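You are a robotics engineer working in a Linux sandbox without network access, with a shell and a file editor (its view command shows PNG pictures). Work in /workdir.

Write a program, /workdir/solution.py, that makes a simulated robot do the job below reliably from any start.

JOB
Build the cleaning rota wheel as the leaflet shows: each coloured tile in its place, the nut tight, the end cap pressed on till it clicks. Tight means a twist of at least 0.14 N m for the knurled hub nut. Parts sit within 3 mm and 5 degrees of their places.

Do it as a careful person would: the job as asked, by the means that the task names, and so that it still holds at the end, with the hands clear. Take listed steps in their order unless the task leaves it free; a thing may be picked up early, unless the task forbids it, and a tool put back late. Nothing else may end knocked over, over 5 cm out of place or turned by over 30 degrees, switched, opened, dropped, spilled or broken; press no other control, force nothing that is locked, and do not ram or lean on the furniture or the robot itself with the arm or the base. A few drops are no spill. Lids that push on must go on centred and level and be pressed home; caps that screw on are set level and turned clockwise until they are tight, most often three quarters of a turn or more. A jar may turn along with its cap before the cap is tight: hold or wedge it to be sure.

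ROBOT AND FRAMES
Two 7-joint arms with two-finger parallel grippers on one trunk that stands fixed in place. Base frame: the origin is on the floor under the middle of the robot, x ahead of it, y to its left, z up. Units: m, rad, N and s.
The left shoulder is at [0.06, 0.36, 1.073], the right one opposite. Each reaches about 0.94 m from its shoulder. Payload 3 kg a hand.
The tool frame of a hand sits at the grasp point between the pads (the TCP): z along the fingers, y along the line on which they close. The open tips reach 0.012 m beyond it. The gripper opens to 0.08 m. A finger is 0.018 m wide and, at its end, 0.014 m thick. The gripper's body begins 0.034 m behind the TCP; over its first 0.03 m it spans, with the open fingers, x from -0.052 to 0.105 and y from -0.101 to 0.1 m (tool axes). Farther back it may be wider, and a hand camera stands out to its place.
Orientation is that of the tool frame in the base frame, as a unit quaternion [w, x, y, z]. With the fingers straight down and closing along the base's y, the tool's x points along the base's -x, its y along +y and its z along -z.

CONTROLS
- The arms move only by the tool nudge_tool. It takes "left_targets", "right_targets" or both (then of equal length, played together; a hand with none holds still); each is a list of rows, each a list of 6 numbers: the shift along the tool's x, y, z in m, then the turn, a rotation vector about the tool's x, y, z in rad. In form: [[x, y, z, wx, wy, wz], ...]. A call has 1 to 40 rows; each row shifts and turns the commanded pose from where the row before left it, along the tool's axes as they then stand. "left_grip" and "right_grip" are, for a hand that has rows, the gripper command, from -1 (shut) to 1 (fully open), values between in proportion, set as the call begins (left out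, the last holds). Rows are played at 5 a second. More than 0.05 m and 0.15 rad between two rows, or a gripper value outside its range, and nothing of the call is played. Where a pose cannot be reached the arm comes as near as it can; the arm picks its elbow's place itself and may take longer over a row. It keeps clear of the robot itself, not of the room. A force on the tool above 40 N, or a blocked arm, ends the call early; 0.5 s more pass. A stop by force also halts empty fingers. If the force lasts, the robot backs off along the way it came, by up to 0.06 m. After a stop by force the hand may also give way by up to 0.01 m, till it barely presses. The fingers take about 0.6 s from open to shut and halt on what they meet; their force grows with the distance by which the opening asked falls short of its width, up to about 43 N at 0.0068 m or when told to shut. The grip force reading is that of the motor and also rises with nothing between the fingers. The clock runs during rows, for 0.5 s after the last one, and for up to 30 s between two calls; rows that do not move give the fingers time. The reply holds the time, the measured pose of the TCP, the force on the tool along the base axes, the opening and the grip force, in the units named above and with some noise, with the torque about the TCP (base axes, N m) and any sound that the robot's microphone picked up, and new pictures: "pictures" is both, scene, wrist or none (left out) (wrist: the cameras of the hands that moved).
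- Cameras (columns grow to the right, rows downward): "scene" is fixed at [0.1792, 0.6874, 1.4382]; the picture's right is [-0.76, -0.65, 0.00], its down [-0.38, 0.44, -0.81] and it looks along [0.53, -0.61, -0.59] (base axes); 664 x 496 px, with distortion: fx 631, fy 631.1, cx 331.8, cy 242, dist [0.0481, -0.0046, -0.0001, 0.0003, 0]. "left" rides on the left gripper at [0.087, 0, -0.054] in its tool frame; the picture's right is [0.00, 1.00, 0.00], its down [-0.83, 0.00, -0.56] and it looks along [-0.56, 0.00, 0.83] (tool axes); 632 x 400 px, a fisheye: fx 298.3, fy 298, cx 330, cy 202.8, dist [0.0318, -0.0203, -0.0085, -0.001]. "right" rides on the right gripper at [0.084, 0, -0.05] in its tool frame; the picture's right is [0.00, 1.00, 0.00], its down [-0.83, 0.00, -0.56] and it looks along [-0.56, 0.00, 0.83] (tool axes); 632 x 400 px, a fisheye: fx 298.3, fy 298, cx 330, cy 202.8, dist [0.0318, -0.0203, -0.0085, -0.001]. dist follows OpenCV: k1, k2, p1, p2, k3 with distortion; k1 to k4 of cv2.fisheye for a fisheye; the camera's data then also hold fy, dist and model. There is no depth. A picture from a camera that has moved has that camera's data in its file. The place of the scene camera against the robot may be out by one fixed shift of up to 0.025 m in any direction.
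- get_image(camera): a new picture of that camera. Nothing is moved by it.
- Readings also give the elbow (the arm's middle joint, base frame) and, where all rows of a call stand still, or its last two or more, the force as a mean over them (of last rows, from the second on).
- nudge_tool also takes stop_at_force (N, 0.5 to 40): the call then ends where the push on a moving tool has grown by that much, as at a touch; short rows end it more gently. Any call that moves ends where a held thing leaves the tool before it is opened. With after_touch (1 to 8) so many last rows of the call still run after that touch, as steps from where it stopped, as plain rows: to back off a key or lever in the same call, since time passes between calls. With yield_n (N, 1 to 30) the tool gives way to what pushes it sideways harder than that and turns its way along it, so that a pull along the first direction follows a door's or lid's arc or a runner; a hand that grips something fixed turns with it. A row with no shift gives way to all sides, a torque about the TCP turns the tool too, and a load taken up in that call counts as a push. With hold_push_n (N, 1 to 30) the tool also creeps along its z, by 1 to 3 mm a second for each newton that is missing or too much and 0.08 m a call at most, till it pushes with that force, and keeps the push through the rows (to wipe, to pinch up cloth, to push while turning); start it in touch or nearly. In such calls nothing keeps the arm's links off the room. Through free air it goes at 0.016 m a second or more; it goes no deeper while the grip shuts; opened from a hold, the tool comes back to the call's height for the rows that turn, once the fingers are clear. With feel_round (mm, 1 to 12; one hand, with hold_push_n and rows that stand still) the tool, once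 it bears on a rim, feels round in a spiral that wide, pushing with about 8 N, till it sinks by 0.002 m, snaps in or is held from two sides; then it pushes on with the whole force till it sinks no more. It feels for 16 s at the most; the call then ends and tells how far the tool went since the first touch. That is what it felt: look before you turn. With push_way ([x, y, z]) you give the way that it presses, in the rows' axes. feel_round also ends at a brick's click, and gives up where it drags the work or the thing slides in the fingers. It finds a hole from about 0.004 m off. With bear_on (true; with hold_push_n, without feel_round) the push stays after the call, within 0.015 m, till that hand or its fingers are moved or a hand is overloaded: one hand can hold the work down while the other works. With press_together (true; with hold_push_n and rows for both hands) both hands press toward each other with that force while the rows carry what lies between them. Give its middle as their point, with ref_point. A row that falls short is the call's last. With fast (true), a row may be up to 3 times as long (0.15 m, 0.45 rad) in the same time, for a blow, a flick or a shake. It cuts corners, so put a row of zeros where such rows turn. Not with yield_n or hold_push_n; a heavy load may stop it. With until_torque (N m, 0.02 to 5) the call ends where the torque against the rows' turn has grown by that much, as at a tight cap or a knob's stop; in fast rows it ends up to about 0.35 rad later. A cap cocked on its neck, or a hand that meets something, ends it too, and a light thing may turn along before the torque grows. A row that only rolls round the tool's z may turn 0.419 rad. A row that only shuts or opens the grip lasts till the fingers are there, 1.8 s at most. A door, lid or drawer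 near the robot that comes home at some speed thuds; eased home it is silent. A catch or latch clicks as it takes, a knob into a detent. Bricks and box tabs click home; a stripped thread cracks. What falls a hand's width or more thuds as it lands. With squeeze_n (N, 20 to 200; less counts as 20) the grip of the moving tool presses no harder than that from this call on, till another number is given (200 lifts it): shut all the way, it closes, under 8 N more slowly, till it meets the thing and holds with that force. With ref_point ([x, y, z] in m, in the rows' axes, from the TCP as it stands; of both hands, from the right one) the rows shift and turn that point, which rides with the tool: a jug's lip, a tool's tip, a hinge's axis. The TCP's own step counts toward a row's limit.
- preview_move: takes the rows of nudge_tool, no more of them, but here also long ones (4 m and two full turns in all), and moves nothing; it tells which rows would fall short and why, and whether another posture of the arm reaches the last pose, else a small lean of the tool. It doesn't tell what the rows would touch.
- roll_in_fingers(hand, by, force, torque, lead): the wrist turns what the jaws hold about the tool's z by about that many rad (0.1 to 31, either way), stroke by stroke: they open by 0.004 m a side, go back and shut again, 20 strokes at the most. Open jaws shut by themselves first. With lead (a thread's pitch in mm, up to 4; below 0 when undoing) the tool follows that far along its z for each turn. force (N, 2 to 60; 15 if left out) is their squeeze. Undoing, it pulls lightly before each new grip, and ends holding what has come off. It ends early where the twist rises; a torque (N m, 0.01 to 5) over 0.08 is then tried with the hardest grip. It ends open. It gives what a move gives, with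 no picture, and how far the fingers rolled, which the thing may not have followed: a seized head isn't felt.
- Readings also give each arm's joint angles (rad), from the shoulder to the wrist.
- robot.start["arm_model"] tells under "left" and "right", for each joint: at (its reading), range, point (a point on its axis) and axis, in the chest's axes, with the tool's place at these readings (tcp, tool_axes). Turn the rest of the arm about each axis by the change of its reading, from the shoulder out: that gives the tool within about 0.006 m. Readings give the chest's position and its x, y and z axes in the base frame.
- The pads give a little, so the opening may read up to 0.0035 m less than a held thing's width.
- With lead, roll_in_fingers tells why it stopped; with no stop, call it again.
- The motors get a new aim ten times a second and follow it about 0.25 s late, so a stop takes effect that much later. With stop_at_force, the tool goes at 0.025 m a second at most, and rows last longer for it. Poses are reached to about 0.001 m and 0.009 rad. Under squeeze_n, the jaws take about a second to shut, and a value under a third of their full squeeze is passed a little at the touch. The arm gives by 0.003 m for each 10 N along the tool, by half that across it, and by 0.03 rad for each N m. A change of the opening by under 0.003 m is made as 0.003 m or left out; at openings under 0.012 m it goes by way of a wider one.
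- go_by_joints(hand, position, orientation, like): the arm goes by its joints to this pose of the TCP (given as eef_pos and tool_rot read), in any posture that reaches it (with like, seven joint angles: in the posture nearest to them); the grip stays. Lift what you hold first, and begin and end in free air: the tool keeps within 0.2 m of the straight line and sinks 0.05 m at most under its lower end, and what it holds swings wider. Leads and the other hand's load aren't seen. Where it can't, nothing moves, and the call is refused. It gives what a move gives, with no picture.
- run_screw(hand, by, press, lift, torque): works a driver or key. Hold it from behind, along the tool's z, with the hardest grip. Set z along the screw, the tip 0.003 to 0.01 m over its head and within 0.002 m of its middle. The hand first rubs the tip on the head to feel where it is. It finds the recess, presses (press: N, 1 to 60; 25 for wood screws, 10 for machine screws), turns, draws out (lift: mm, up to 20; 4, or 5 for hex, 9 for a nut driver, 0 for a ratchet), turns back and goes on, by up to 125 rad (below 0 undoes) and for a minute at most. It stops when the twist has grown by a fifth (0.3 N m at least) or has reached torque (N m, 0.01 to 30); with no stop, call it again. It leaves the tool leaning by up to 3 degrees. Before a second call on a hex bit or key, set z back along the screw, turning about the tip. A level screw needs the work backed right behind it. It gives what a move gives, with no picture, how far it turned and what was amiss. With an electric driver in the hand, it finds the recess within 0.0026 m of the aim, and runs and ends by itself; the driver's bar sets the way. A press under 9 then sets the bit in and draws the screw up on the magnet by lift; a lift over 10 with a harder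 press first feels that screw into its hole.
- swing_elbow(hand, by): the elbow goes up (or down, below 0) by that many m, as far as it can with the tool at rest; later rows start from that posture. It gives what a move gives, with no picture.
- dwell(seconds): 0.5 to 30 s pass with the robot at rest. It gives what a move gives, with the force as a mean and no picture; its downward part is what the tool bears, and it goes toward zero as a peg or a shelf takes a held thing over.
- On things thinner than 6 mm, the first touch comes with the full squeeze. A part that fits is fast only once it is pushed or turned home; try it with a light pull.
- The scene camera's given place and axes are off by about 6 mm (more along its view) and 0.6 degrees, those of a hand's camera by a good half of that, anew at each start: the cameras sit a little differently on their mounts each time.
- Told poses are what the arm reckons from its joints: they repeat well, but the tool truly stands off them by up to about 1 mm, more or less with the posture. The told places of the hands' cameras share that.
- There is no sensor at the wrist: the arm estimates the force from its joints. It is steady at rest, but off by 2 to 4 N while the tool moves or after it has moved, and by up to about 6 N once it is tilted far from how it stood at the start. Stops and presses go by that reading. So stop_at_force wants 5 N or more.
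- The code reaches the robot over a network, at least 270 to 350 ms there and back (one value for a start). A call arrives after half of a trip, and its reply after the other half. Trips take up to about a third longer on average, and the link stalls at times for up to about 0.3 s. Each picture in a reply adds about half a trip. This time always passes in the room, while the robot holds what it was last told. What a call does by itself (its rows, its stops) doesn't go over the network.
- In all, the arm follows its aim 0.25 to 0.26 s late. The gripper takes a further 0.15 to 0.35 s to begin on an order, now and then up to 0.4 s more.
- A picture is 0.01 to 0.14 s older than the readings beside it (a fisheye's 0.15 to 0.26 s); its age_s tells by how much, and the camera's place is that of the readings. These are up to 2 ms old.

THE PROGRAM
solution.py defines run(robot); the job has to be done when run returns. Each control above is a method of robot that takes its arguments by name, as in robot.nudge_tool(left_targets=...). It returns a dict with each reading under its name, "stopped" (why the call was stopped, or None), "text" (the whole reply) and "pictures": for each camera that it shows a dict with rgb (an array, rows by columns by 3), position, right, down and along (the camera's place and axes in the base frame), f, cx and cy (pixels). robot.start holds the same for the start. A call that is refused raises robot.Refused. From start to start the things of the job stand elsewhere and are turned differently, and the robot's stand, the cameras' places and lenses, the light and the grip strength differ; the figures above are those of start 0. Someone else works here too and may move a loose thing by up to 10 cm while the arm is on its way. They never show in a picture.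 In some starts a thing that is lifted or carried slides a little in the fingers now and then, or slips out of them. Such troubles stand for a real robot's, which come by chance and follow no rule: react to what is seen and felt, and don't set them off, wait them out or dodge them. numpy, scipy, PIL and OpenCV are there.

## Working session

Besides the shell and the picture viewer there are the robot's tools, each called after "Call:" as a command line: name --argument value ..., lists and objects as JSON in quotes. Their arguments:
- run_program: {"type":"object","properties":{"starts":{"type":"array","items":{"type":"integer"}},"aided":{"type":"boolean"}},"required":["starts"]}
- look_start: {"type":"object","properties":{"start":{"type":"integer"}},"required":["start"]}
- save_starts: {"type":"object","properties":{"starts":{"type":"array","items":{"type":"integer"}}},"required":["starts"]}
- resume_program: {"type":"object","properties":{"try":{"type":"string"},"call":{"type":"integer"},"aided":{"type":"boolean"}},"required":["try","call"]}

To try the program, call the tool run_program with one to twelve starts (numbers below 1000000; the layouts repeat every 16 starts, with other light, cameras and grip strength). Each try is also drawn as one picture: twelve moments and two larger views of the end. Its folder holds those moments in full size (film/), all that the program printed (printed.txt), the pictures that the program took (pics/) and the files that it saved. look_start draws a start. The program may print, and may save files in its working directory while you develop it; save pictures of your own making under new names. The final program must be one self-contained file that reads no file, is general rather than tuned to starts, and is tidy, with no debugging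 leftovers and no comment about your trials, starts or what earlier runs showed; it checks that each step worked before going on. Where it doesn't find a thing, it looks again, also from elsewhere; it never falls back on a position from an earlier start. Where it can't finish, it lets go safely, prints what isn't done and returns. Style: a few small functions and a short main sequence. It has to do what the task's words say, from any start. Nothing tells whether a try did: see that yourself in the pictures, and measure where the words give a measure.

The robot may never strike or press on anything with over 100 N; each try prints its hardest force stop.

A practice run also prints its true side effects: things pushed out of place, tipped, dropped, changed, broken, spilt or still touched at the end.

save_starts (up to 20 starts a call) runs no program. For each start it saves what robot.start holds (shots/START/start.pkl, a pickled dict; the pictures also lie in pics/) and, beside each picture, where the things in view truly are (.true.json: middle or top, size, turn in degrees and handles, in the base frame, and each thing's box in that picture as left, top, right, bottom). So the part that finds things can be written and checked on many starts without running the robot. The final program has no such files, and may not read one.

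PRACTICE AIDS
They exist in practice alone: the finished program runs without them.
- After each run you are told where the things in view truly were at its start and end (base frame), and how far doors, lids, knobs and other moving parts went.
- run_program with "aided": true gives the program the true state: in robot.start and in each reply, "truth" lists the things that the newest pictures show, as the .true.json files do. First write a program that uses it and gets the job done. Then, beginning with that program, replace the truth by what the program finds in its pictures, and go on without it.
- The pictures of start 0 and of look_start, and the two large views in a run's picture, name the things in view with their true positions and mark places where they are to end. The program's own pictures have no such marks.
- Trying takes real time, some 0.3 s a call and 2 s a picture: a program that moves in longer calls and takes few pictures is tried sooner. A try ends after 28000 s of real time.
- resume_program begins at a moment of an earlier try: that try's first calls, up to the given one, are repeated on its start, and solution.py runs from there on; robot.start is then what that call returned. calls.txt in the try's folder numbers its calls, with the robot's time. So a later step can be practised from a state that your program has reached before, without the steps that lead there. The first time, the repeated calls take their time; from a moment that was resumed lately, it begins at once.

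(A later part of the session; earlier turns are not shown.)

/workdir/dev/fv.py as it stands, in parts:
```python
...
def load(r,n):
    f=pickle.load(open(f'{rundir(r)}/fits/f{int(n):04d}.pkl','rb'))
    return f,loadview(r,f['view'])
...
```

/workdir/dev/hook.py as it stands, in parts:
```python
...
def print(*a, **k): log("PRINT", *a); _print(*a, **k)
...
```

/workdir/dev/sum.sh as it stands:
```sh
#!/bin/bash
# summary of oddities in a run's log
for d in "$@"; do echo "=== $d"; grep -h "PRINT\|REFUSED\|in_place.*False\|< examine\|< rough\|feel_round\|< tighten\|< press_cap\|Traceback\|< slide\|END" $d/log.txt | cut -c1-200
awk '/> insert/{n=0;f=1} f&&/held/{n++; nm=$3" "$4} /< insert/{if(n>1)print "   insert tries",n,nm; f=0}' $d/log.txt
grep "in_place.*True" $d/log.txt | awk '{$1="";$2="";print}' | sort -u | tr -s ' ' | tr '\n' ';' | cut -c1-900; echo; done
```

View /tmp/v.png

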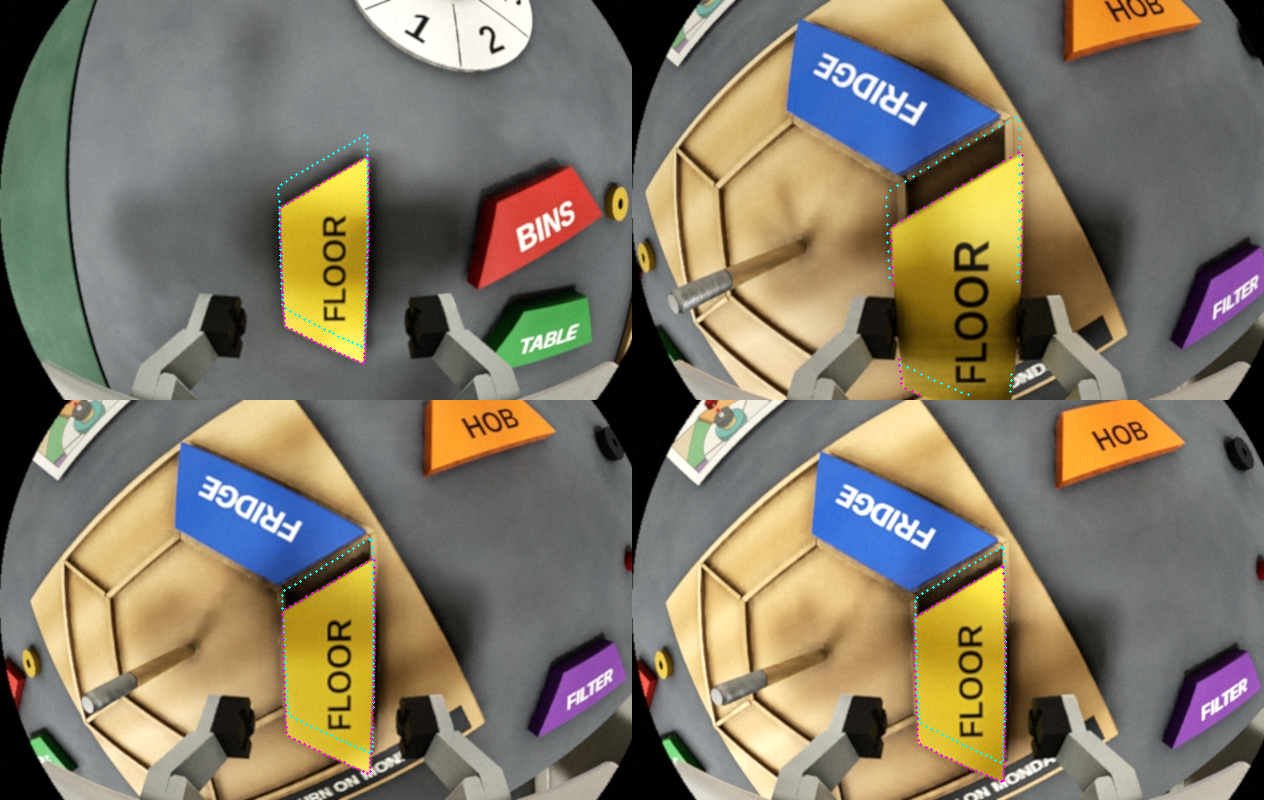

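Call:
run_program --starts '[47,48,49,50,51,52,53,54,55,56,57,58]'

```text
start 47: the program ran to its end; ended at 891 s after 348 calls; force stops 0; side effects: none; picture: runs/029_start47/film.png
truly, at the start (base frame, m): rota base middle [0.722, 0.051, 0.79], turned -97.0 degrees; red chore tile middle [0.76, 0.293, 0.748], turned -99.0 degrees; yellow chore tile middle [0.602, 0.299, 0.748], turned -107.0 degrees; blue chore tile middle [0.681, -0.208, 0.748], turned -96.0 degrees; orange chore tile middle [0.766, -0.196, 0.748], turned -96.0 degrees; green chore tile middle [0.681, 0.271, 0.748], turned -91.0 degrees; purple chore tile middle [0.601, -0.211, 0.748], turned -105.0 degrees; spacer bush middle [0.835, -0.183, 0.749], turned -97.0 degrees; room number wheel middle [0.937, 0.362, 0.749], turned -88.0 degrees; week disc middle [0.876, -0.258, 0.746], turned -54.0 degrees; brass collar middle [0.837, 0.261, 0.745], turned -90.0 degrees; knurled hub nut middle [0.76, -0.336, 0.748], turned -70.0 degrees; end cap middle [0.683, -0.345, 0.748], turned -113.0 degrees
truly, at the end (base frame, m): rota base middle [0.717, 0.054, 0.79], turned -102.0 degrees; red chore tile middle [0.649, 0.068, 0.762], turned -102.0 degrees; yellow chore tile middle [0.674, -0.01, 0.762], turned -42.0 degrees; blue chore tile middle [0.754, -0.027, 0.762], turned 18.0 degrees; orange chore tile middle [0.809, 0.034, 0.762], turned 78.0 degrees; green chore tile middle [0.784, 0.113, 0.762], turned 138.0 degrees; purple chore tile middle [0.703, 0.129, 0.762], turned -162.0 degrees; room number wheel middle [0.729, 0.051, 0.781], turned -105.0 degrees; week disc middle [0.729, 0.051, 0.797], turned -103.0 degrees; brass collar middle [0.729, 0.051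, 0.808], turned -96.0 degrees; knurled hub nut middle [0.729, 0.051, 0.822], turned -63.0 degrees; end cap middle [0.729, 0.051, 0.841], turned -72.0 degrees

start 48: the program ran to its end; ended at 896 s after 352 calls; force stops 0; side effects: none; picture: runs/029_start48/film.png
truly, at the start (base frame, m): rota base middle [0.681, 0.038, 0.79], turned -91.0 degrees; red chore tile middle [0.756, 0.269, 0.748], turned -89.0 degrees; yellow chore tile middle [0.597, 0.328, 0.748], turned -118.0 degrees; blue chore tile middle [0.674, -0.193, 0.748], turned -90.0 degrees; orange chore tile middle [0.762, -0.176, 0.748], turned -90.0 degrees; green chore tile middle [0.687, 0.269, 0.748], turned -91.0 degrees; purple chore tile middle [0.593, -0.204, 0.748], turned -102.0 degrees; spacer bush middle [0.853, -0.138, 0.749], turned -113.0 degrees; room number wheel middle [0.884, 0.345, 0.749], turned -83.0 degrees; week disc middle [0.837, -0.287, 0.746], turned -86.0 degrees; brass collar middle [0.862, 0.217, 0.745], turned -108.0 degrees; knurled hub nut middle [0.839, -0.212, 0.748], turned -88.0 degrees; end cap middle [0.572, -0.318, 0.748], turned -55.0 degrees
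truly, at the end (base frame, m): rota base middle [0.679, 0.038, 0.79], turned -91.0 degrees; red chore tile middle [0.609, 0.039, 0.762], turned -91.0 degrees; yellow chore tile middle [0.649, -0.032, 0.762], turned -30.0 degrees; blue chore tile middle [0.731, -0.033, 0.762], turned 30.0 degrees; orange chore tile middle [0.773, 0.037, 0.762], turned 90.0 degrees; green chore tile middle [0.733, 0.109, 0.762], turned 149.0 degrees; purple chore tile middle [0.651, 0.11, 0.762], turned -151.0 degrees; room number wheel middle [0.691, 0.038, 0.781], turned -91.0 degrees; week disc middle [0.691, 0.038, 0.797], turned -91.0 degrees; brass collar middle [0.691, 0.038, 0.808], turned -109.0 degrees; knurled hub nut middle [0.691, 0.038, 0.822], turned -81.0 degrees; end cap middle [0.691, 0.038, 0.841], turned -62.0 degrees

start 49: the program ran to its end; ended at 1135 s after 444 calls; force stops 0; side effects: none; picture: runs/029_start49/film.png
truly, at the start (base frame, m): rota base middle [0.689, 0.061, 0.79], turned -96.0 degrees; red chore tile middle [0.764, 0.313, 0.748], turned -93.0 degrees; yellow chore tile middle [0.587, 0.285, 0.748], turned -92.0 degrees; blue chore tile middle [0.687, -0.173, 0.748], turned -102.0 degrees; orange chore tile middle [0.772, -0.168, 0.748], turned -75.0 degrees; green chore tile middle [0.696, 0.31, 0.748], turned -89.0 degrees; purple chore tile middle [0.582, -0.167, 0.748], turned -71.0 degrees; spacer bush middle [0.845, -0.134, 0.749], turned -98.0 degrees; room number wheel middle [0.902, 0.369, 0.749], turned -72.0 degrees; week disc middle [0.823, -0.286, 0.746], turned -108.0 degrees; brass collar middle [0.866, 0.107, 0.745], turned -105.0 degrees; knurled hub nut middle [0.733, -0.29, 0.748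], turned -117.0 degrees; end cap middle [0.618, -0.334, 0.748], turned -109.0 degrees
truly, at the end (base frame, m): rota base middle [0.688, 0.065, 0.79], turned -99.0 degrees; red chore tile middle [0.619, 0.075, 0.762], turned -99.0 degrees; yellow chore tile middle [0.648, -0.001, 0.762], turned -39.0 degrees; blue chore tile middle [0.729, -0.015, 0.762], turned 21.0 degrees; orange chore tile middle [0.782, 0.049, 0.762], turned 81.0 degrees; green chore tile middle [0.752, 0.127, 0.762], turned 141.0 degrees; purple chore tile middle [0.67, 0.139, 0.762], turned -159.0 degrees; room number wheel middle [0.7, 0.063, 0.781], turned -100.0 degrees; week disc middle [0.7, 0.063, 0.797], turned -100.0 degrees; brass collar middle [0.7, 0.063, 0.808], turned -120.0 degrees; knurled hub nut middle [0.7, 0.063, 0.822], turned -126.0 degrees; end cap middle [0.7, 0.063, 0.841], turned -68.0 degrees
the blue tile is not where it was; looking again
the blue tile slipped out on its way; looking again
the orange tile slipped out on its way; looking again

start 50: the program ran to its end; ended at 859 s after 326 calls; force stops 0; side effects: none; picture: runs/029_start50/film.png
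truly, at the start (base frame, m): rota base middle [0.684, 0.045, 0.79], turned -96.0 degrees; red chore tile middle [0.759, 0.298, 0.748], turned -80.0 degrees; yellow chore tile middle [0.573, 0.277, 0.748], turned -112.0 degrees; blue chore tile middle [0.696, -0.185, 0.748], turned -91.0 degrees; orange chore tile middle [0.767, -0.191, 0.748], turned -86.0 degrees; green chore tile middle [0.681, 0.3, 0.748], turned -84.0 degrees; purple chore tile middle [0.623, -0.192, 0.748], turned -83.0 degrees; spacer bush middle [0.88, -0.112, 0.749], turned -112.0 degrees; room number wheel middle [0.89, 0.368, 0.749], turned -105.0 degrees; week disc middle [0.849, -0.277, 0.746], turned -97.0 degrees; brass collar middle [0.832, 0.23, 0.745], turned -86.0 degrees; knurled hub nut middle [0.857, -0.183, 0.748], turned -98.0 degrees; end cap middle [0.555, -0.198, 0.748], turned -104.0 degrees
truly, at the end (base frame, m): rota base middle [0.683, 0.045, 0.79], turned -96.0 degrees; red chore tile middle [0.613, 0.052, 0.762], turned -96.0 degrees; yellow chore tile middle [0.647, -0.023, 0.762], turned -36.0 degrees; blue chore tile middle [0.728, -0.031, 0.762], turned 24.0 degrees; orange chore tile middle [0.776, 0.036, 0.762], turned 84.0 degrees; green chore tile middle [0.743, 0.11, 0.762], turned 144.0 degrees; purple chore tile middle [0.662, 0.119, 0.762], turned -156.0 degrees; room number wheel middle [0.695, 0.044, 0.781], turned -98.0 degrees; week disc middle [0.694, 0.044, 0.797], turned -98.0 degrees; brass collar middle [0.695, 0.044, 0.808], turned -88.0 degrees; knurled hub nut middle [0.695, 0.044, 0.822], turned -124.0 degrees; end cap middle [0.695, 0.044, 0.841], turned -112.0 degrees

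start 51: the program ran to its end; ended at 1032 s after 393 calls; force stops 0; side effects: none; picture: runs/029_start51/film.png
truly, at the start (base frame, m): rota base middle [0.7, 0.052, 0.79], turned -86.0 degrees; red chore tile middle [0.773, 0.289, 0.748], turned -83.0 degrees; yellow chore tile middle [0.598, 0.285, 0.748], turned -97.0 degrees; blue chore tile middle [0.693, -0.199, 0.748], turned -88.0 degrees; orange chore tile middle [0.772, -0.183, 0.748], turned -95.0 degrees; green chore tile middle [0.679, 0.269, 0.748], turned -95.0 degrees; purple chore tile middle [0.612, -0.18, 0.748], turned -97.0 degrees; spacer bush middle [0.877, -0.049, 0.749], turned -89.0 degrees; room number wheel middle [0.899, 0.344, 0.749], turned -94.0 degrees; week disc middle [0.845, -0.231, 0.746], turned -88.0 degrees; brass collar middle [0.882, 0.146, 0.745], turned -97.0 degrees; knurled hub nut middle [0.801, -0.336, 0.748], turned -75.0 degrees; end cap middle [0.664, -0.288, 0.748], turned -88.0 degrees
truly, at the end (base frame, m): rota base middle [0.699, 0.052, 0.79], turned -86.0 degrees; red chore tile middle [0.629, 0.048, 0.762], turned -86.0 degrees; yellow chore tile middle [0.675, -0.021, 0.762], turned -26.0 degrees; blue chore tile middle [0.756, -0.016, 0.762], turned 34.0 degrees; orange chore tile middle [0.792, 0.058, 0.762], turned 93.0 degrees; green chore tile middle [0.747, 0.126, 0.762], turned 154.0 degrees; purple chore tile middle [0.666, 0.121, 0.762], turned -146.0 degrees; room number wheel middle [0.711, 0.053, 0.781], turned -87.0 degrees; week disc middle [0.711, 0.052, 0.797], turned -89.0 degrees; brass collar middle [0.711, 0.052, 0.808], turned -53.0 degrees; knurled hub nut middle [0.711, 0.053, 0.822], turned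 -43.0 degrees; end cap middle [0.711, 0.053, 0.841], turned -98.0 degrees
the purple tile slipped out on its way; looking again
the room number wheel slipped out on its way; looking again

start 52: the program ran to its end; ended at 962 s after 385 calls; force stops 0; side effects: none; picture: runs/029_start52/film.png
truly, at the start (base frame, m): rota base middle [0.736, 0.055, 0.79], turned -88.0 degrees; red chore tile middle [0.784, 0.307, 0.748], turned -87.0 degrees; yellow chore tile middle [0.602, 0.331, 0.748], turned -87.0 degrees; blue chore tile middle [0.696, -0.181, 0.748], turned -95.0 degrees; orange chore tile middle [0.77, -0.164, 0.748], turned -94.0 degrees; green chore tile middle [0.702, 0.305, 0.748], turned -71.0 degrees; purple chore tile middle [0.603, -0.19, 0.748], turned -75.0 degrees; spacer bush middle [0.832, -0.144, 0.749], turned -84.0 degrees; room number wheel middle [0.944, 0.291, 0.749], turned -91.0 degrees; week disc middle [0.861, -0.227, 0.746], turned -98.0 degrees; brass collar middle [0.847, 0.229, 0.745], turned -97.0 degrees; knurled hub nut middle [0.777, -0.303, 0.748], turned -91.0 degrees; end cap middle [0.622, -0.302, 0.748], turned -88.0 degrees
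truly, at the end (base frame, m): rota base middle [0.734, 0.052, 0.79], turned -87.0 degrees; red chore tile middle [0.664, 0.048, 0.762], turned -87.0 degrees; yellow chore tile middle [0.709, -0.021, 0.762], turned -27.0 degrees; blue chore tile middle [0.791, -0.016, 0.762], turned 33.0 degrees; orange chore tile middle [0.828, 0.059, 0.762], turned 93.0 degrees; green chore tile middle [0.782, 0.127, 0.762], turned 153.0 degrees; purple chore tile middle [0.7, 0.122, 0.762], turned -146.0 degrees; room number wheel middle [0.746, 0.053, 0.781], turned -85.0 degrees; week disc middle [0.746, 0.053, 0.797], turned -89.0 degrees; brass collar middle [0.746, 0.053, 0.808], turned -101.0 degrees; knurled hub nut middle [0.746, 0.053, 0.822], turned -83.0 degrees; end cap middle [0.746, 0.053, 0.841], turned -98.0 degrees
the purple tile slipped out on its way; looking again

start 53: the program ran to its end; ended at 599 s after 272 calls; force stops 0; side effects: none; picture: runs/029_start53/film.png
truly, at the start (base frame, m): rota base middle [0.751, 0.044, 0.79], turned -86.0 degrees; red chore tile middle [0.758, 0.261, 0.748], turned -94.0 degrees; yellow chore tile middle [0.581, 0.291, 0.748], turned -72.0 degrees; blue chore tile middle [0.69, -0.178, 0.748], turned -88.0 degrees; orange chore tile middle [0.762, -0.184, 0.748], turned -96.0 degrees; green chore tile middle [0.679, 0.31, 0.748], turned -86.0 degrees; purple chore tile middle [0.573, -0.105, 0.748], turned -90.0 degrees; spacer bush middle [0.85, -0.173, 0.749], turned -58.0 degrees; room number wheel middle [0.899, 0.372, 0.749], turned -83.0 degrees; week disc middle [0.833, -0.291, 0.746], turned -86.0 degrees; brass collar middle [0.904, 0.221, 0.745], turned -107.0 degrees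; knurled hub nut middle [0.74, -0.288, 0.748], turned -58.0 degrees; end cap middle [0.609, -0.29, 0.748], turned -108.0 degrees
truly, at the end (base frame, m): rota base middle [0.66, 0.047, 0.79], turned -84.0 degrees; red chore tile middle [0.59, 0.039, 0.762], turned -84.0 degrees; yellow chore tile middle [0.639, -0.027, 0.762], turned -24.0 degrees; blue chore tile middle [0.72, -0.018, 0.762], turned 36.0 degrees; orange chore tile middle [0.754, 0.057, 0.762], turned 96.0 degrees; green chore tile middle [0.706, 0.123, 0.762], turned 156.0 degrees; purple chore tile middle [0.624, 0.115, 0.762], turned -144.0 degrees; spacer bush middle [0.672, 0.048, 0.763], turned -49.0 degrees; room number wheel middle [0.993, 0.394, 0.749], turned -81.0 degrees; week disc middle [0.833, -0.291, 0.746], turned -86.0 degrees; brass collar middle [0.904, 0.221, 0.745], turned -107.0 degrees; knurled hub nut middle [0.74, -0.288, 0.748], turned -58.0 degrees; end cap middle [0.609, -0.29, 0.748], turned -108.0 degrees
the room number wheel is not where it was; looking again
no hand can get there; looking again
no hand can get there; looking again
no hand can get there; looking again
no hand can get there; looking again
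no hand can get there; looking again
no hand can get there; looking again
Stopped because no hand can get there. Not done: room number wheel not in place, week disc not in place, brass collar not in place, hub nut not in place, end cap not in place, nut not tight, cap not clicked on.

start 54: the program ran to its end; ended at 886 s after 341 calls; force stops 0; side effects: none; picture: runs/029_start54/film.png
truly, at the start (base frame, m): rota base middle [0.766, 0.052, 0.79], turned -90.0 degrees; red chore tile middle [0.764, 0.265, 0.748], turned -86.0 degrees; yellow chore tile middle [0.595, 0.328, 0.748], turned -92.0 degrees; blue chore tile middle [0.686, -0.194, 0.748], turned -98.0 degrees; orange chore tile middle [0.761, -0.194, 0.748], turned -84.0 degrees; green chore tile middle [0.682, 0.329, 0.748], turned -98.0 degrees; purple chore tile middle [0.573, -0.093, 0.748], turned -108.0 degrees; spacer bush middle [0.881, -0.123, 0.749], turned -112.0 degrees; room number wheel middle [0.939, 0.269, 0.749], turned -88.0 degrees; week disc middle [0.844, -0.23, 0.746], turned -112.0 degrees; brass collar middle [0.84, 0.227, 0.745], turned -82.0 degrees; knurled hub nut middle [0.724, -0.334, 0.748], turned -64.0 degrees; end cap middle [0.603, -0.186, 0.748], turned -83.0 degrees
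truly, at the end (base frame, m): rota base middle [0.742, 0.052, 0.79], turned -88.0 degrees; red chore tile middle [0.672, 0.049, 0.762], turned -88.0 degrees; yellow chore tile middle [0.715, -0.021, 0.762], turned -28.0 degrees; blue chore tile middle [0.797, -0.018, 0.762], turned 32.0 degrees; orange chore tile middle [0.836, 0.055, 0.762], turned 92.0 degrees; green chore tile middle [0.792, 0.125, 0.762], turned 152.0 degrees; purple chore tile middle [0.71, 0.122, 0.762], turned -148.0 degrees; room number wheel middle [0.754, 0.052, 0.781], turned -87.0 degrees; week disc middle [0.754, 0.052, 0.797], turned -89.0 degrees; brass collar middle [0.754, 0.052, 0.808], turned -87.0 degrees; knurled hub nut middle [0.754, 0.052, 0.822], turned -59.0 degrees; end cap middle [0.754, 0.052, 0.841], turned -93.0 degrees

start 55: the program ran to its end; ended at 960 s after 361 calls; force stops 0; side effects: none; picture: runs/029_start55/film.png
truly, at the start (base frame, m): rota base middle [0.711, 0.041, 0.79], turned -82.0 degrees; red chore tile middle [0.767, 0.328, 0.748], turned -69.0 degrees; yellow chore tile middle [0.592, 0.325, 0.748], turned -55.0 degrees; blue chore tile middle [0.688, -0.193, 0.748], turned -77.0 degrees; orange chore tile middle [0.785, -0.183, 0.748], turned -89.0 degrees; green chore tile middle [0.686, 0.305, 0.748], turned -90.0 degrees; purple chore tile middle [0.581, -0.201, 0.748], turned -98.0 degrees; spacer bush middle [0.861, -0.141, 0.749], turned -97.0 degrees; room number wheel middle [0.92, 0.379, 0.749], turned -121.0 degrees; week disc middle [0.852, -0.23, 0.746], turned -90.0 degrees; brass collar middle [0.774, 0.234, 0.745], turned -63.0 degrees; knurled hub nut middle [0.746, -0.329, 0.748], turned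 -93.0 degrees; end cap middle [0.643, -0.3, 0.748], turned -79.0 degrees
truly, at the end (base frame, m): rota base middle [0.71, 0.041, 0.79], turned -83.0 degrees; red chore tile middle [0.641, 0.032, 0.762], turned -82.0 degrees; yellow chore tile middle [0.69, -0.034, 0.762], turned -23.0 degrees; blue chore tile middle [0.771, -0.023, 0.762], turned 37.0 degrees; orange chore tile middle [0.803, 0.053, 0.762], turned 97.0 degrees; green chore tile middle [0.753, 0.118, 0.762], turned 157.0 degrees; purple chore tile middle [0.672, 0.107, 0.762], turned -143.0 degrees; room number wheel middle [0.722, 0.042, 0.781], turned -143.0 degrees; week disc middle [0.722, 0.042, 0.797], turned -84.0 degrees; brass collar middle [0.722, 0.042, 0.808], turned -63.0 degrees; knurled hub nut middle [0.722, 0.042, 0.822], turned -87.0 degrees; end cap middle [0.722, 0.042, 0.841], turned -87.0 degrees
the yellow tile slipped out on its way; looking again

start 56: the program ran to its end; ended at 1097 s after 422 calls; force stops 0; side effects: none; picture: runs/029_start56/film.png
truly, at the start (base frame, m): rota base middle [0.76, 0.057, 0.79], turned -98.0 degrees; red chore tile middle [0.773, 0.282, 0.748], turned -97.0 degrees; yellow chore tile middle [0.586, 0.314, 0.748], turned -95.0 degrees; blue chore tile middle [0.676, -0.193, 0.748], turned -89.0 degrees; orange chore tile middle [0.744, -0.173, 0.748], turned -93.0 degrees; green chore tile middle [0.669, 0.298, 0.748], turned -92.0 degrees; purple chore tile middle [0.569, -0.182, 0.748], turned -80.0 degrees; spacer bush middle [0.824, -0.143, 0.749], turned -99.0 degrees; room number wheel middle [0.812, 0.425, 0.749], turned -90.0 degrees; week disc middle [0.828, -0.235, 0.746], turned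 -81.0 degrees; brass collar middle [0.856, 0.255, 0.745], turned -103.0 degrees; knurled hub nut middle [0.756, -0.311, 0.748], turned -102.0 degrees; end cap middle [0.706, -0.291, 0.748], turned -111.0 degrees
truly, at the end (base frame, m): rota base middle [0.741, 0.059, 0.79], turned -109.0 degrees; red chore tile middle [0.674, 0.081, 0.762], turned -109.0 degrees; yellow chore tile middle [0.69, 0.001, 0.762], turned -49.0 degrees; blue chore tile middle [0.767, -0.026, 0.762], turned 11.0 degrees; orange chore tile middle [0.83, 0.027, 0.762], turned 71.0 degrees; green chore tile middle [0.815, 0.108, 0.762], turned 131.0 degrees; purple chore tile middle [0.736, 0.136, 0.762], turned -169.0 degrees; room number wheel middle [0.752, 0.054, 0.781], turned -111.0 degrees; week disc middle [0.752, 0.055, 0.797], turned -109.0 degrees; brass collar middle [0.752, 0.055, 0.808], turned -113.0 degrees; knurled hub nut middle [0.752, 0.055, 0.822], turned -76.0 degrees; end cap middle [0.752, 0.055, 0.841], turned -120.0 degrees
the week disc slipped out on its way; looking again
the brass collar slipped out on its way; looking again

start 57: the program ran to its end; ended at 888 s after 356 calls; force stops 0; side effects: none; picture: runs/029_start57/film.png
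truly, at the start (base frame, m): rota base middle [0.682, 0.052, 0.79], turned -85.0 degrees; red chore tile middle [0.774, 0.302, 0.748], turned -101.0 degrees; yellow chore tile middle [0.573, 0.294, 0.748], turned -83.0 degrees; blue chore tile middle [0.692, -0.199, 0.748], turned -88.0 degrees; orange chore tile middle [0.771, -0.182, 0.748], turned -105.0 degrees; green chore tile middle [0.682, 0.318, 0.748], turned -77.0 degrees; purple chore tile middle [0.588, -0.215, 0.748], turned -92.0 degrees; spacer bush middle [0.856, -0.137, 0.749], turned -80.0 degrees; room number wheel middle [0.937, 0.36, 0.749], turned -58.0 degrees; week disc middle [0.857, -0.247, 0.746], turned -80.0 degrees; brass collar middle [0.855, 0.212, 0.745], turned -65.0 degrees; knurled hub nut middle [0.73, -0.341, 0.748], turned -93.0 degrees; end cap middle [0.637, -0.331, 0.748], turned -124.0 degrees
truly, at the end (base frame, m): rota base middle [0.682, 0.052, 0.79], turned -85.0 degrees; red chore tile middle [0.613, 0.045, 0.762], turned -85.0 degrees; yellow chore tile middle [0.66, -0.021, 0.762], turned -25.0 degrees; blue chore tile middle [0.741, -0.014, 0.762], turned 35.0 degrees; orange chore tile middle [0.776, 0.06, 0.762], turned 95.0 degrees; green chore tile middle [0.728, 0.127, 0.762], turned 155.0 degrees; purple chore tile middle [0.647, 0.12, 0.762], turned -145.0 degrees; room number wheel middle [0.694, 0.053, 0.781], turned -27.0 degrees; week disc middle [0.694, 0.053, 0.797], turned -86.0 degrees; brass collar middle [0.694, 0.053, 0.808], turned -67.0 degrees; knurled hub nut middle [0.694, 0.053, 0.822], turned -49.0 degrees; end cap middle [0.694, 0.053, 0.841], turned -81.0 degrees
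the yellow tile is not where it was; looking again

start 58: the program ran to its end; ended at 957 s after 379 calls; force stops 0; side effects: none; picture: runs/029_start58/film.png
truly, at the start (base frame, m): rota base middle [0.761, 0.054, 0.79], turned -101.0 degrees; red chore tile middle [0.757, 0.314, 0.748], turned -86.0 degrees; yellow chore tile middle [0.575, 0.273, 0.748], turned -91.0 degrees; blue chore tile middle [0.674, -0.198, 0.748], turned -90.0 degrees; orange chore tile middle [0.75, -0.191, 0.748], turned -98.0 degrees; green chore tile middle [0.664, 0.296, 0.748], turned -75.0 degrees; purple chore tile middle [0.573, -0.203, 0.748], turned -90.0 degrees; spacer bush middle [0.874, -0.184, 0.749], turned -123.0 degrees; room number wheel middle [0.903, 0.379, 0.749], turned -78.0 degrees; week disc middle [0.837, -0.271, 0.746], turned -95.0 degrees; brass collar middle [0.854, 0.253, 0.745], turned -93.0 degrees; knurled hub nut middle [0.745, -0.294, 0.748], turned -101.0 degrees; end cap middle [0.594, -0.32, 0.748], turned -94.0 degrees
truly, at the end (base frame, m): rota base middle [0.741, 0.056, 0.79], turned -112.0 degrees; red chore tile middle [0.676, 0.081, 0.762], turned -111.0 degrees; yellow chore tile middle [0.688, 0.0, 0.762], turned -52.0 degrees; blue chore tile middle [0.764, -0.03, 0.762], turned 8.0 degrees; orange chore tile middle [0.829, 0.021, 0.762], turned 68.0 degrees; green chore tile middle [0.817, 0.103, 0.762], turned 128.0 degrees; purple chore tile middle [0.74, 0.133, 0.762], turned -172.0 degrees; room number wheel middle [0.752, 0.051, 0.781], turned -107.0 degrees; week disc middle [0.753, 0.051, 0.797], turned -113.0 degrees; brass collar middle [0.753, 0.051, 0.808], turned -97.0 degrees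; knurled hub nut middle [0.753, 0.051, 0.822], turned -109.0 degrees; end cap middle [0.753, 0.051, 0.841], turned -88.0 degrees
the yellow tile is not where it was; looking again
```

```bash
cd /workdir; dev/sum.sh runs/029_start53; grep -n "mount room\|best_plan\|plan_aside\|way_out\|drag\|PRINT\|< survey\|< examine\|make_way" runs/029_start53/log.txt | awk -F'[][]' '$2>=215' | cut -c1-330 | head -60
```

```text
=== runs/029_start53
[164] < slide_base checkpoint 164 cpu 0.2
[219]   . nudge r 3 {'hold_push_n': 5, 'feel_round': 2, 'push_way': [-0.6485204427377452, 0.0033463201472856974, 0.7611898826788952]} t=472.2 [0.6709, 0.044, 0.777] F [0.4, 1.0, -0.6] op 0.037  the ri
[228] PRINT the room number wheel is not where it was; looking again
[234] < examine middle [992.57 394.47 749.5 ] tilt 0 toward -177 h 9 TRUE [] cpu 0.9
[234] PRINT no hand can get there; looking again
[240] < examine middle [992.8  394.44 749.5 ] tilt 0 toward 149 h 9 TRUE [] cpu 0.9
[240] PRINT no hand can get there; looking again
[246] < examine middle [992.4  394.61 749.5 ] tilt 0 toward 133 h 9 TRUE [] cpu 0.9
[246] PRINT no hand can get there; looking again
[252] < examine middle [992.6  394.39 749.5 ] tilt 0 toward 171 h 9 TRUE [] cpu 1.0
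[252] PRINT no hand can get there; looking again
[258] < examine middle [992.6  394.38 749.5 ] tilt 0 toward -38 h 9 TRUE [] cpu 1.0
[258] PRINT no hand can get there; looking again
[264] < examine middle [992.78 394.22 749.5 ] tilt 0 toward -36 h 9 TRUE [] cpu 1.1
[264] PRINT no hand can get there; looking again
[270] < examine middle [992.5  394.35 749.5 ] tilt 0 toward -123 h 9 TRUE [] cpu 0.9
[270] PRINT Stopped because no hand can get there. Not done: room number wheel not in place, week disc not in place, brass collar not in place, hub nut not in place, end cap not in place, nut not tigh
[272] END cpu 52.458919351
   insert tries 3 orange tile
 blue tile True [-0.33 -0.17 -0.53] r[-0.82 -0.67 0.36]; green tile True [-0. -0.78 0.38] r[-0.67 0.3 -0.09]; orange tile True [-0.2 -1.11 0.65] r[-0.41 -0.71 -0.16]; purple tile True [-0.73 -0.41 0.07] r[0.02 0.67 0.3 ]; red tile True [0.33 0.35 0.05] r[ 1.8 -1.44 0.29]; spacer bush True [-0.41 -0.41 0.03] r[-0.78 0.3 -0. ]; yellow tile True [ 0.21 -0.33 0.25] r[ 0.42 -0.45 0.21];

332:[222] > mount room number wheel
333:[222] > best_plan room number wheel
334:[222] < best_plan left take [0.9  0.37 0.76] aim 22->21 lean 40->40 roll 0 back 0.004 open 0.051 lift 0.04 seating True goal [0.67 0.05] cost 0.9 q [-0.04  0.89  0.03  1.33 -0.79  0.35 -2.12] cpu 0.2
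341:[228] PRINT the room number wheel is not where it was; looking again
361:[234] < examine middle [992.57 394.47 749.5 ] tilt 0 toward -177 h 9 TRUE [] cpu 0.9
362:[234] < survey {'blue': [810.0, -23.0], 'yellow': [727.0, -28.0], 'red': [681.0, 40.0], 'purple': [717.0, 113.0], 'green': [799.0, 119.0], 'orange': [755.0, 57.0], 'spacer': [673.0, 47.0], 'wheel': [993.0, 394.0], 'disc': [832.0, -292.0], 'collar': [906.0, 221.0], 'nut': [739.0, -289.0], 'cap': [607.0, -290.0]} leaflet [959.
363:[234] > mount room number wheel
364:[234] > best_plan room number wheel
365:[234] < best_plan None cpu 1.4
366:[234] > plan_aside room number wheel
367:[234] < plan_aside None cpu 0.0
368:[234] > way_out room number wheel
369:[234] < way_out [-120.    0.    0.] cpu 0.1
370:[234] > drag room number wheel
371:[234] PRINT no hand can get there; looking again
390:[240] < examine middle [992.8  394.44 749.5 ] tilt 0 toward 149 h 9 TRUE [] cpu 0.9
391:[240] < survey {'blue': [810.0, -23.0], 'yellow': [727.0, -28.0], 'red': [681.0, 40.0], 'purple': [717.0, 113.0], 'green': [799.0, 119.0], 'orange': [755.0, 57.0], 'spacer': [673.0, 47.0], 'wheel': [993.0, 394.0], 'disc': [832.0, -293.0], 'collar': [905.0, 221.0], 'nut': [739.0, -289.0], 'cap': [607.0, -290.0]} leaflet [959.
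392:[240] > mount room number wheel
393:[240] > best_plan room number wheel
394:[240] < best_plan None cpu 1.4
395:[240] > plan_aside room number wheel
396:[240] < plan_aside None cpu 0.0
397:[240] > way_out room number wheel
398:[240] < way_out [-120.    0.    0.] cpu 0.1
399:[240] > drag room number wheel
400:[240] PRINT no hand can get there; looking again
419:[246] < examine middle [992.4  394.61 749.5 ] tilt 0 toward 133 h 9 TRUE [] cpu 0.9
420:[246] < survey {'blue': [810.0, -23.0], 'yellow': [727.0, -28.0], 'red': [681.0, 40.0], 'purple': [717.0, 113.0], 'green': [799.0, 119.0], 'orange': [755.0, 57.0], 'spacer': [673.0, 47.0], 'wheel': [992.0, 395.0], 'disc': [832.0, -292.0], 'collar': [905.0, 221.0], 'nut': [739.0, -289.0], 'cap': [607.0, -290.0]} leaflet [959.
421:[246] > mount room number wheel
422:[246] > best_plan room number wheel
423:[246] < best_plan None cpu 1.5
424:[246] > plan_aside room number wheel
425:[246] < plan_aside None cpu 0.0
426:[246] > way_out room number wheel
427:[246] < way_out [-120.    0.    0.] cpu 0.1
428:[246] > drag room number wheel
429:[246] PRINT no hand can get there; looking again
450:[252] < examine middle [992.6  394.39 749.5 ] tilt 0 toward 171 h 9 TRUE [] cpu 1.0
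451:[252] < survey {'blue': [810.0, -23.0], 'yellow': [727.0, -28.0], 'red': [681.0, 40.0], 'purple': [717.0, 113.0], 'green': [799.0, 119.0], 'orange': [755.0, 57.0], 'spacer': [673.0, 47.0], 'wheel': [993.0, 394.0], 'disc': [832.0, -292.0], 'collar': [905.0, 221.0], 'nut': [738.0, -288.0], 'cap': [607.0, -290.0]} leaflet [959.
452:[252] > mount room number wheel
453:[252] > best_plan room number wheel
454:[252] < best_plan None cpu 1.4
455:[252] > plan_aside room number wheel
456:[252] < plan_aside None cpu 0.0
457:[252] > way_out room number wheel
458:[252] < way_out [-120.    0.    0.] cpu 0.1
459:[252] > drag room number wheel
460:[252] PRINT no hand can get there; looking again
480:[258] < examine middle [992.6  394.38 749.5 ] tilt 0 toward -38 h 9 TRUE [] cpu 1.0
481:[258] < survey {'blue': [810.0, -23.0], 'yellow': [727.0, -28.0], 'red': [681.0, 40.0], 'purple': [717.0, 113.0], 'green': [799.0, 119.0], 'orange': [755.0, 57.0], 'spacer': [673.0, 47.0], 'wheel': [993.0, 394.0], 'disc': [832.0, -292.0], 'collar': [905.0, 221.0], 'nut': [738.0, -289.0], 'cap': [607.0, -290.0]} leaflet [959.
482:[258] > mount room number wheel
483:[258] > best_plan room number wheel
484:[258] < best_plan None cpu 1.6
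485:[258] > plan_aside room number wheel
486:[258] < plan_aside None cpu 0.0
487:[258] > way_out room number wheel
488:[258] < way_out [-120.    0.    0.] cpu 0.1
489:[258] > drag room number wheel
490:[258] PRINT no hand can get there; looking again
510:[264] < examine middle [992.78 394.22 749.5 ] tilt 0 toward -36 h 9 TRUE [] cpu 1.1
```

View /workdir/runs/029_start53/film.png

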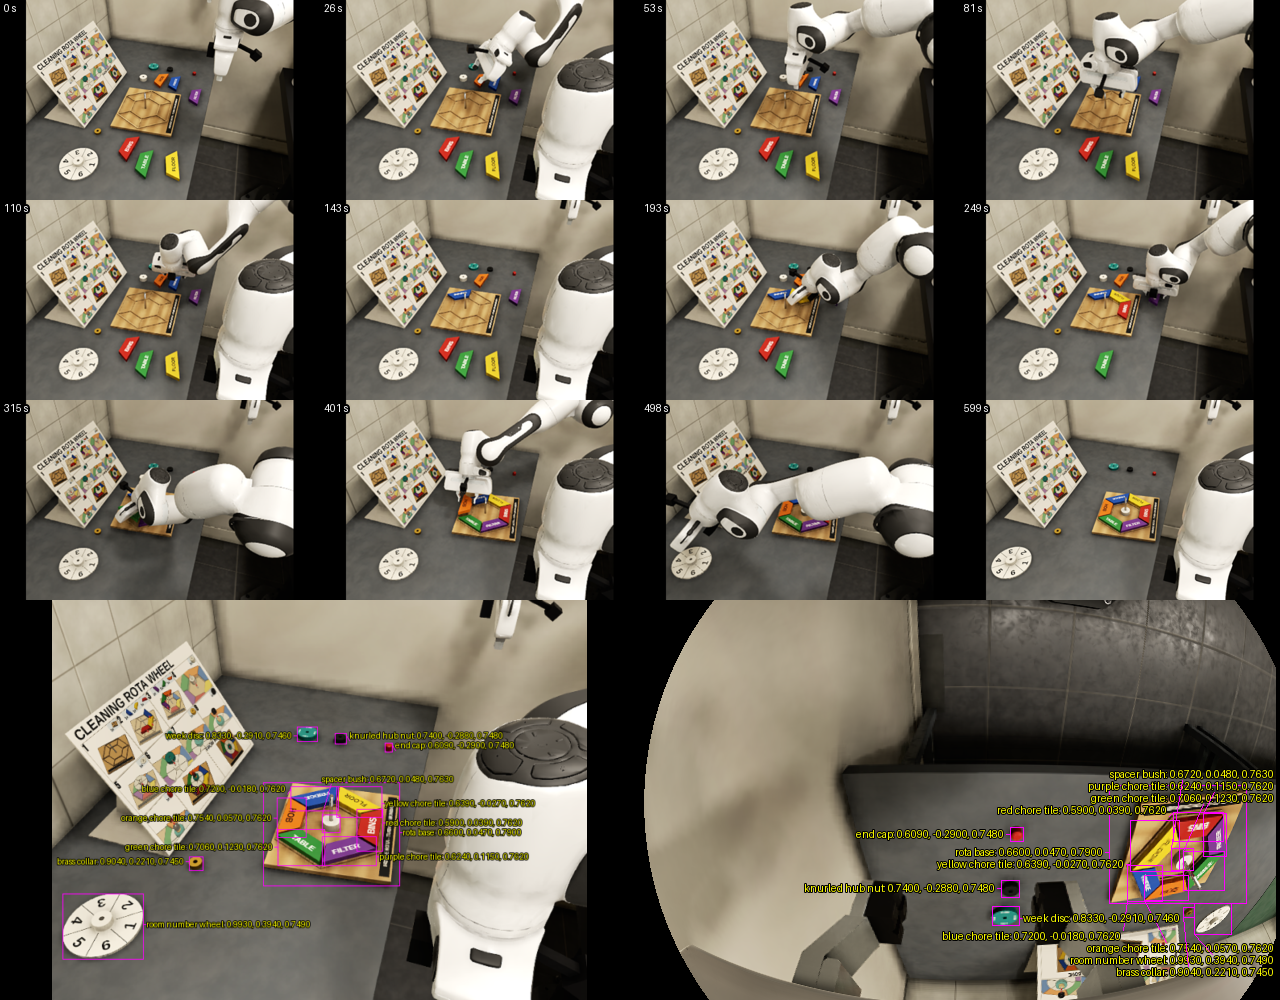

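```bash
cd /workdir; cat dev/t_sim.py; cat dev/t_plan.py; cat dev/slip.py; python3 - <<'EOF'
import pickle
s=pickle.load(open('/workdir/shots/5/start.pkl','rb'))
import numpy as np
m=s['arm_model']['left']
print(np.round(m['point'],3)); print(np.round(m['range'],2)); print(m['at'], m['tcp'])
EOF
```

```text
"""offline: random landings / moved parts, then the real decision logic with the motions mocked"""
import sys; sys.path.insert(0,'/workdir/dev')
import t_plan; from t_plan import *
from t_drop import rest
G=t_plan.__dict__; steps=[]
def m_carry(b,plan):
    p=plan.part; steps.append(('seat' if plan.seating else 'aside')+f':{p.name.split()[0]}({plan.cost:.0f})'); b.handled=p
    p.pose=b.place(p) if plan.seating else plan.goal; p.stopovers+=[p.pose]*(not plan.seating)
def m_slide(b,goal):
    over=[(arm,[np.r_[b.base.pose[:2,3],TABLE+POST+.004,arm.bearing(b.base.pose[:3,3])+aim*DEG,lean*DEG,0]]) for arm in b.arms for lean in (0,35) for aim in ((-15,15) if lean else (135,180,225))]
    approach(b,over); steps.append('slide'); sh=np.r_[goal-b.base.pose[:2,3],0]
    for p in b.loose():
        if p.pose[2,3]>TABLE+0.012: p.pose=frame(sh)@p.pose
    b.base.pose[:2,3]=goal
_drag=drag
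def m_drag(b,p,shift):
    _drag(b,p,shift); steps.append(f'drag{(shift[:2]*1e3).round()}')
    q=rest(b,p,p.pose[:2,3]+shift[:2],heading(p.pose)); p.pose=q if q is not None else p.pose
G.update(carry=m_carry,slide_base=m_slide,drag=m_drag,survey=lambda *a:None,print=lambda *a:steps.append('!'+a[0][:34]))
Arm.travel=lambda s,*a:True; Arm.grip=Arm.move=lambda *a,**k:None; Arm.park=lambda s:None
import builtins; print=builtins.print
def case(seed):
    rng=np.random.default_rng(seed); steps.clear()
    i=rng.integers(16); b=world(i); names=list(b.kit); k=rng.choice(names)
    for m in names[:names.index(k)]: b.kit[m].done=True
    if names.index(k)>5 and k!='cap' and b.base.pose[0,3]>0.70: b.base.pose[:2,3]=NEAR
    p=b.kit[k]
    if rng.random()<0.25:
        for _ in range(50):
            pose=frame((*(p.pose[:2,3]+rng.uniform(0.03,0.1)*toward(rng.uniform(0,7))[:2]),TABLE),(0,0,heading(p.pose)+rng.uniform(-.5,.5)))
            if distance(placed(pose,[prism(p.outline,-1,0.06)]),b.obstacles(p)).min()>0.002 and pose[0,3]-p.radius>0.5: break
        else: return None
        kind='moved'
    else:
        pl=best_plan(b,p)
        if pl and not pl.seating and rng.random()<0.6: p.pose=pl.goal; pl=best_plan(b,p)
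        if pl is None: return None
        way=filled_in(pl.route()); w=way[rng.integers(len(way))]
        held=between(tool_pose(pl.take),pl.start); at=tool_pose(w)@held
        pose=rest(b,p,at[:2,3]+rng.normal(0,0.012 if p.is_tile else 0.025,2),heading(at)+rng.normal(0,0.2)); kind='drop'
        if pose is None or tilt(pose)>65*DEG: return None
    p.pose=pose
    return b,p,f'{seed} L{i} {k} {kind} at {(between(b.base.pose,pose)[:3,3]*1e3).round()} tilt {tilt(pose)/DEG:.0f}'
if __name__=='__main__':
  seeds=range(int(sys.argv[1]),int(sys.argv[2])) if len(sys.argv)==3 else map(int,sys.argv[2:])
  for seed in seeds:
    t=time.time(); c=case(seed)
    if c is None: continue
    b,p,text=c
    try: persist(b,mount,p); res='ok'
    except Trouble as e: res='FAIL '+str(e)
    print(text,res,' '.join(steps[:9]),len(steps),f'{time.time()-t:.0f}s',flush=True)
import sys,pickle,json,time,types
exec(open('dev/main.py').read())
np.set_printoptions(precision=2,suppress=True,linewidth=200)
NAME=dict(room='wheel',week='disc',brass='collar',knurled='nut',end='cap',rota='base')
def world(i):
    st=pickle.load(open(f'shots/{i}/start.pkl','rb'))
    T={NAME.get(t['name'].split()[0],t['name'].split()[0]):t for t in json.load(open(f'shots/{i}/pics/000_scene.true.json'))['things']}
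    b=Bench(types.SimpleNamespace(start=st))
    b.base.pose=frame((*T['base']['centre'][:2],TABLE),(0,0,(T['base']['yaw']+90)*DEG))@frame((0.012,0,0))
    b.stand=b.base.pose[:2,3].copy()
    for k,p in b.kit.items(): p.pose=frame((*T[k]['centre'][:2],TABLE),(0,0,(T[k]['yaw']+(-90 if p.is_tile else 90))*DEG))
    b.leaflet.pose=next(guesses(View(st['pictures']['left'],b.arms[0]),b.leaflet,[]),None)
    return b
if __name__=='__main__':
  for i in map(int,sys.argv[1:]):
    b=world(i); line=f'{i}: '; t0=time.time()
    for k,p in b.kit.items():
        if k=='orange' and b.base.pose[0,3]>0.68: b.base.pose[0,3]=0.67
        if k=='cap': b.base.pose[0,3]=b.stand[0]
        line+=f'\n   {k}:' if k in('purple','spacer','collar') else f' | {k}:'
        for n in range(3):
            pl=best_plan(b,p)
            line+=('NONE' if pl is None else f" {pl.arm.side[0]} {wrapped(pl.take[3])/DEG:.0f}>{(wrapped(pl.take[3])+pl.put[3]-pl.take[3])/DEG:.0f} l{pl.take[4]/DEG:.0f} o{(pl.opening-p.width)*1e3:.0f} h{pl.lift*1e3:.0f} c{pl.cost:.1f}")
            if pl is None or pl.seating: break
            p.pose=pl.goal; line+=f' @{pl.goal[:2,3]}'
        p.done=True
    print(line,'%.0fs'%(time.time()-t0),flush=True)
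# ---- stress test: each chosen part is let go once somewhere on its way to its seat
_S = dict(plan=None, did=set(), rng=None)
_pick = pick
def pick(plan):
    _S['plan'] = plan
    return _pick(plan)
_follow = Arm.follow
def _follow2(arm, route):
    plan, _S['plan'] = _S['plan'], None
    if _S['rng'] is None: _S['rng'] = np.random.default_rng(int(abs(arm.robot.start['left_eef_pos'][0]) * 1e4) + int(arm.robot.start['pictures']['scene']['rgb'].sum()) % 1000)
    if plan is None or not plan.seating or plan.part.name in _S['did']:
        return _follow(arm, route)
    _S['did'].add(plan.part.name)
    if not _WHICH(plan.part): return _follow(arm, route)
    way = filled_in(route, 0.01)
    n = int(len(way) * _S['rng'].uniform(_FROM, 1))
    _follow(arm, list(way[:n + 1:2]))
    log("=== SLIP", plan.part.name, n, len(way))
    arm.grip(plan.part.width + 0.008); arm.move(raised(arm.pose, 0.03)); arm.grip(0); arm.look()
    log("=== SLIPPED TO", _truth(plan.part))
    return "slipped"
Arm.follow = _follow2
_WHICH = lambda part: not part.is_tile or _S['rng'].uniform() < 0.3
_FROM = 0.4
[[ 0.06   0.36   0.   ]
 [ 0.06   0.36   0.   ]
 [-0.021  0.412  0.301]
 [ 0.039  0.361  0.326]
 [ 0.336  0.119  0.241]
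 [ 0.336  0.119  0.241]
 [ 0.405  0.064  0.134]]
[[-2.86  2.86]
 [-1.73  1.73]
 [-2.86  2.86]
 [ 0.1   3.04]
 [-2.86  2.86]
 [-0.58  3.12]
 [-3.65  2.08]]
[0.56776, -0.30927, 0.13038, 2.30785, 0.04276, 1.1411, 0.67125] [0.405, 0.0639, 0.0338]
```

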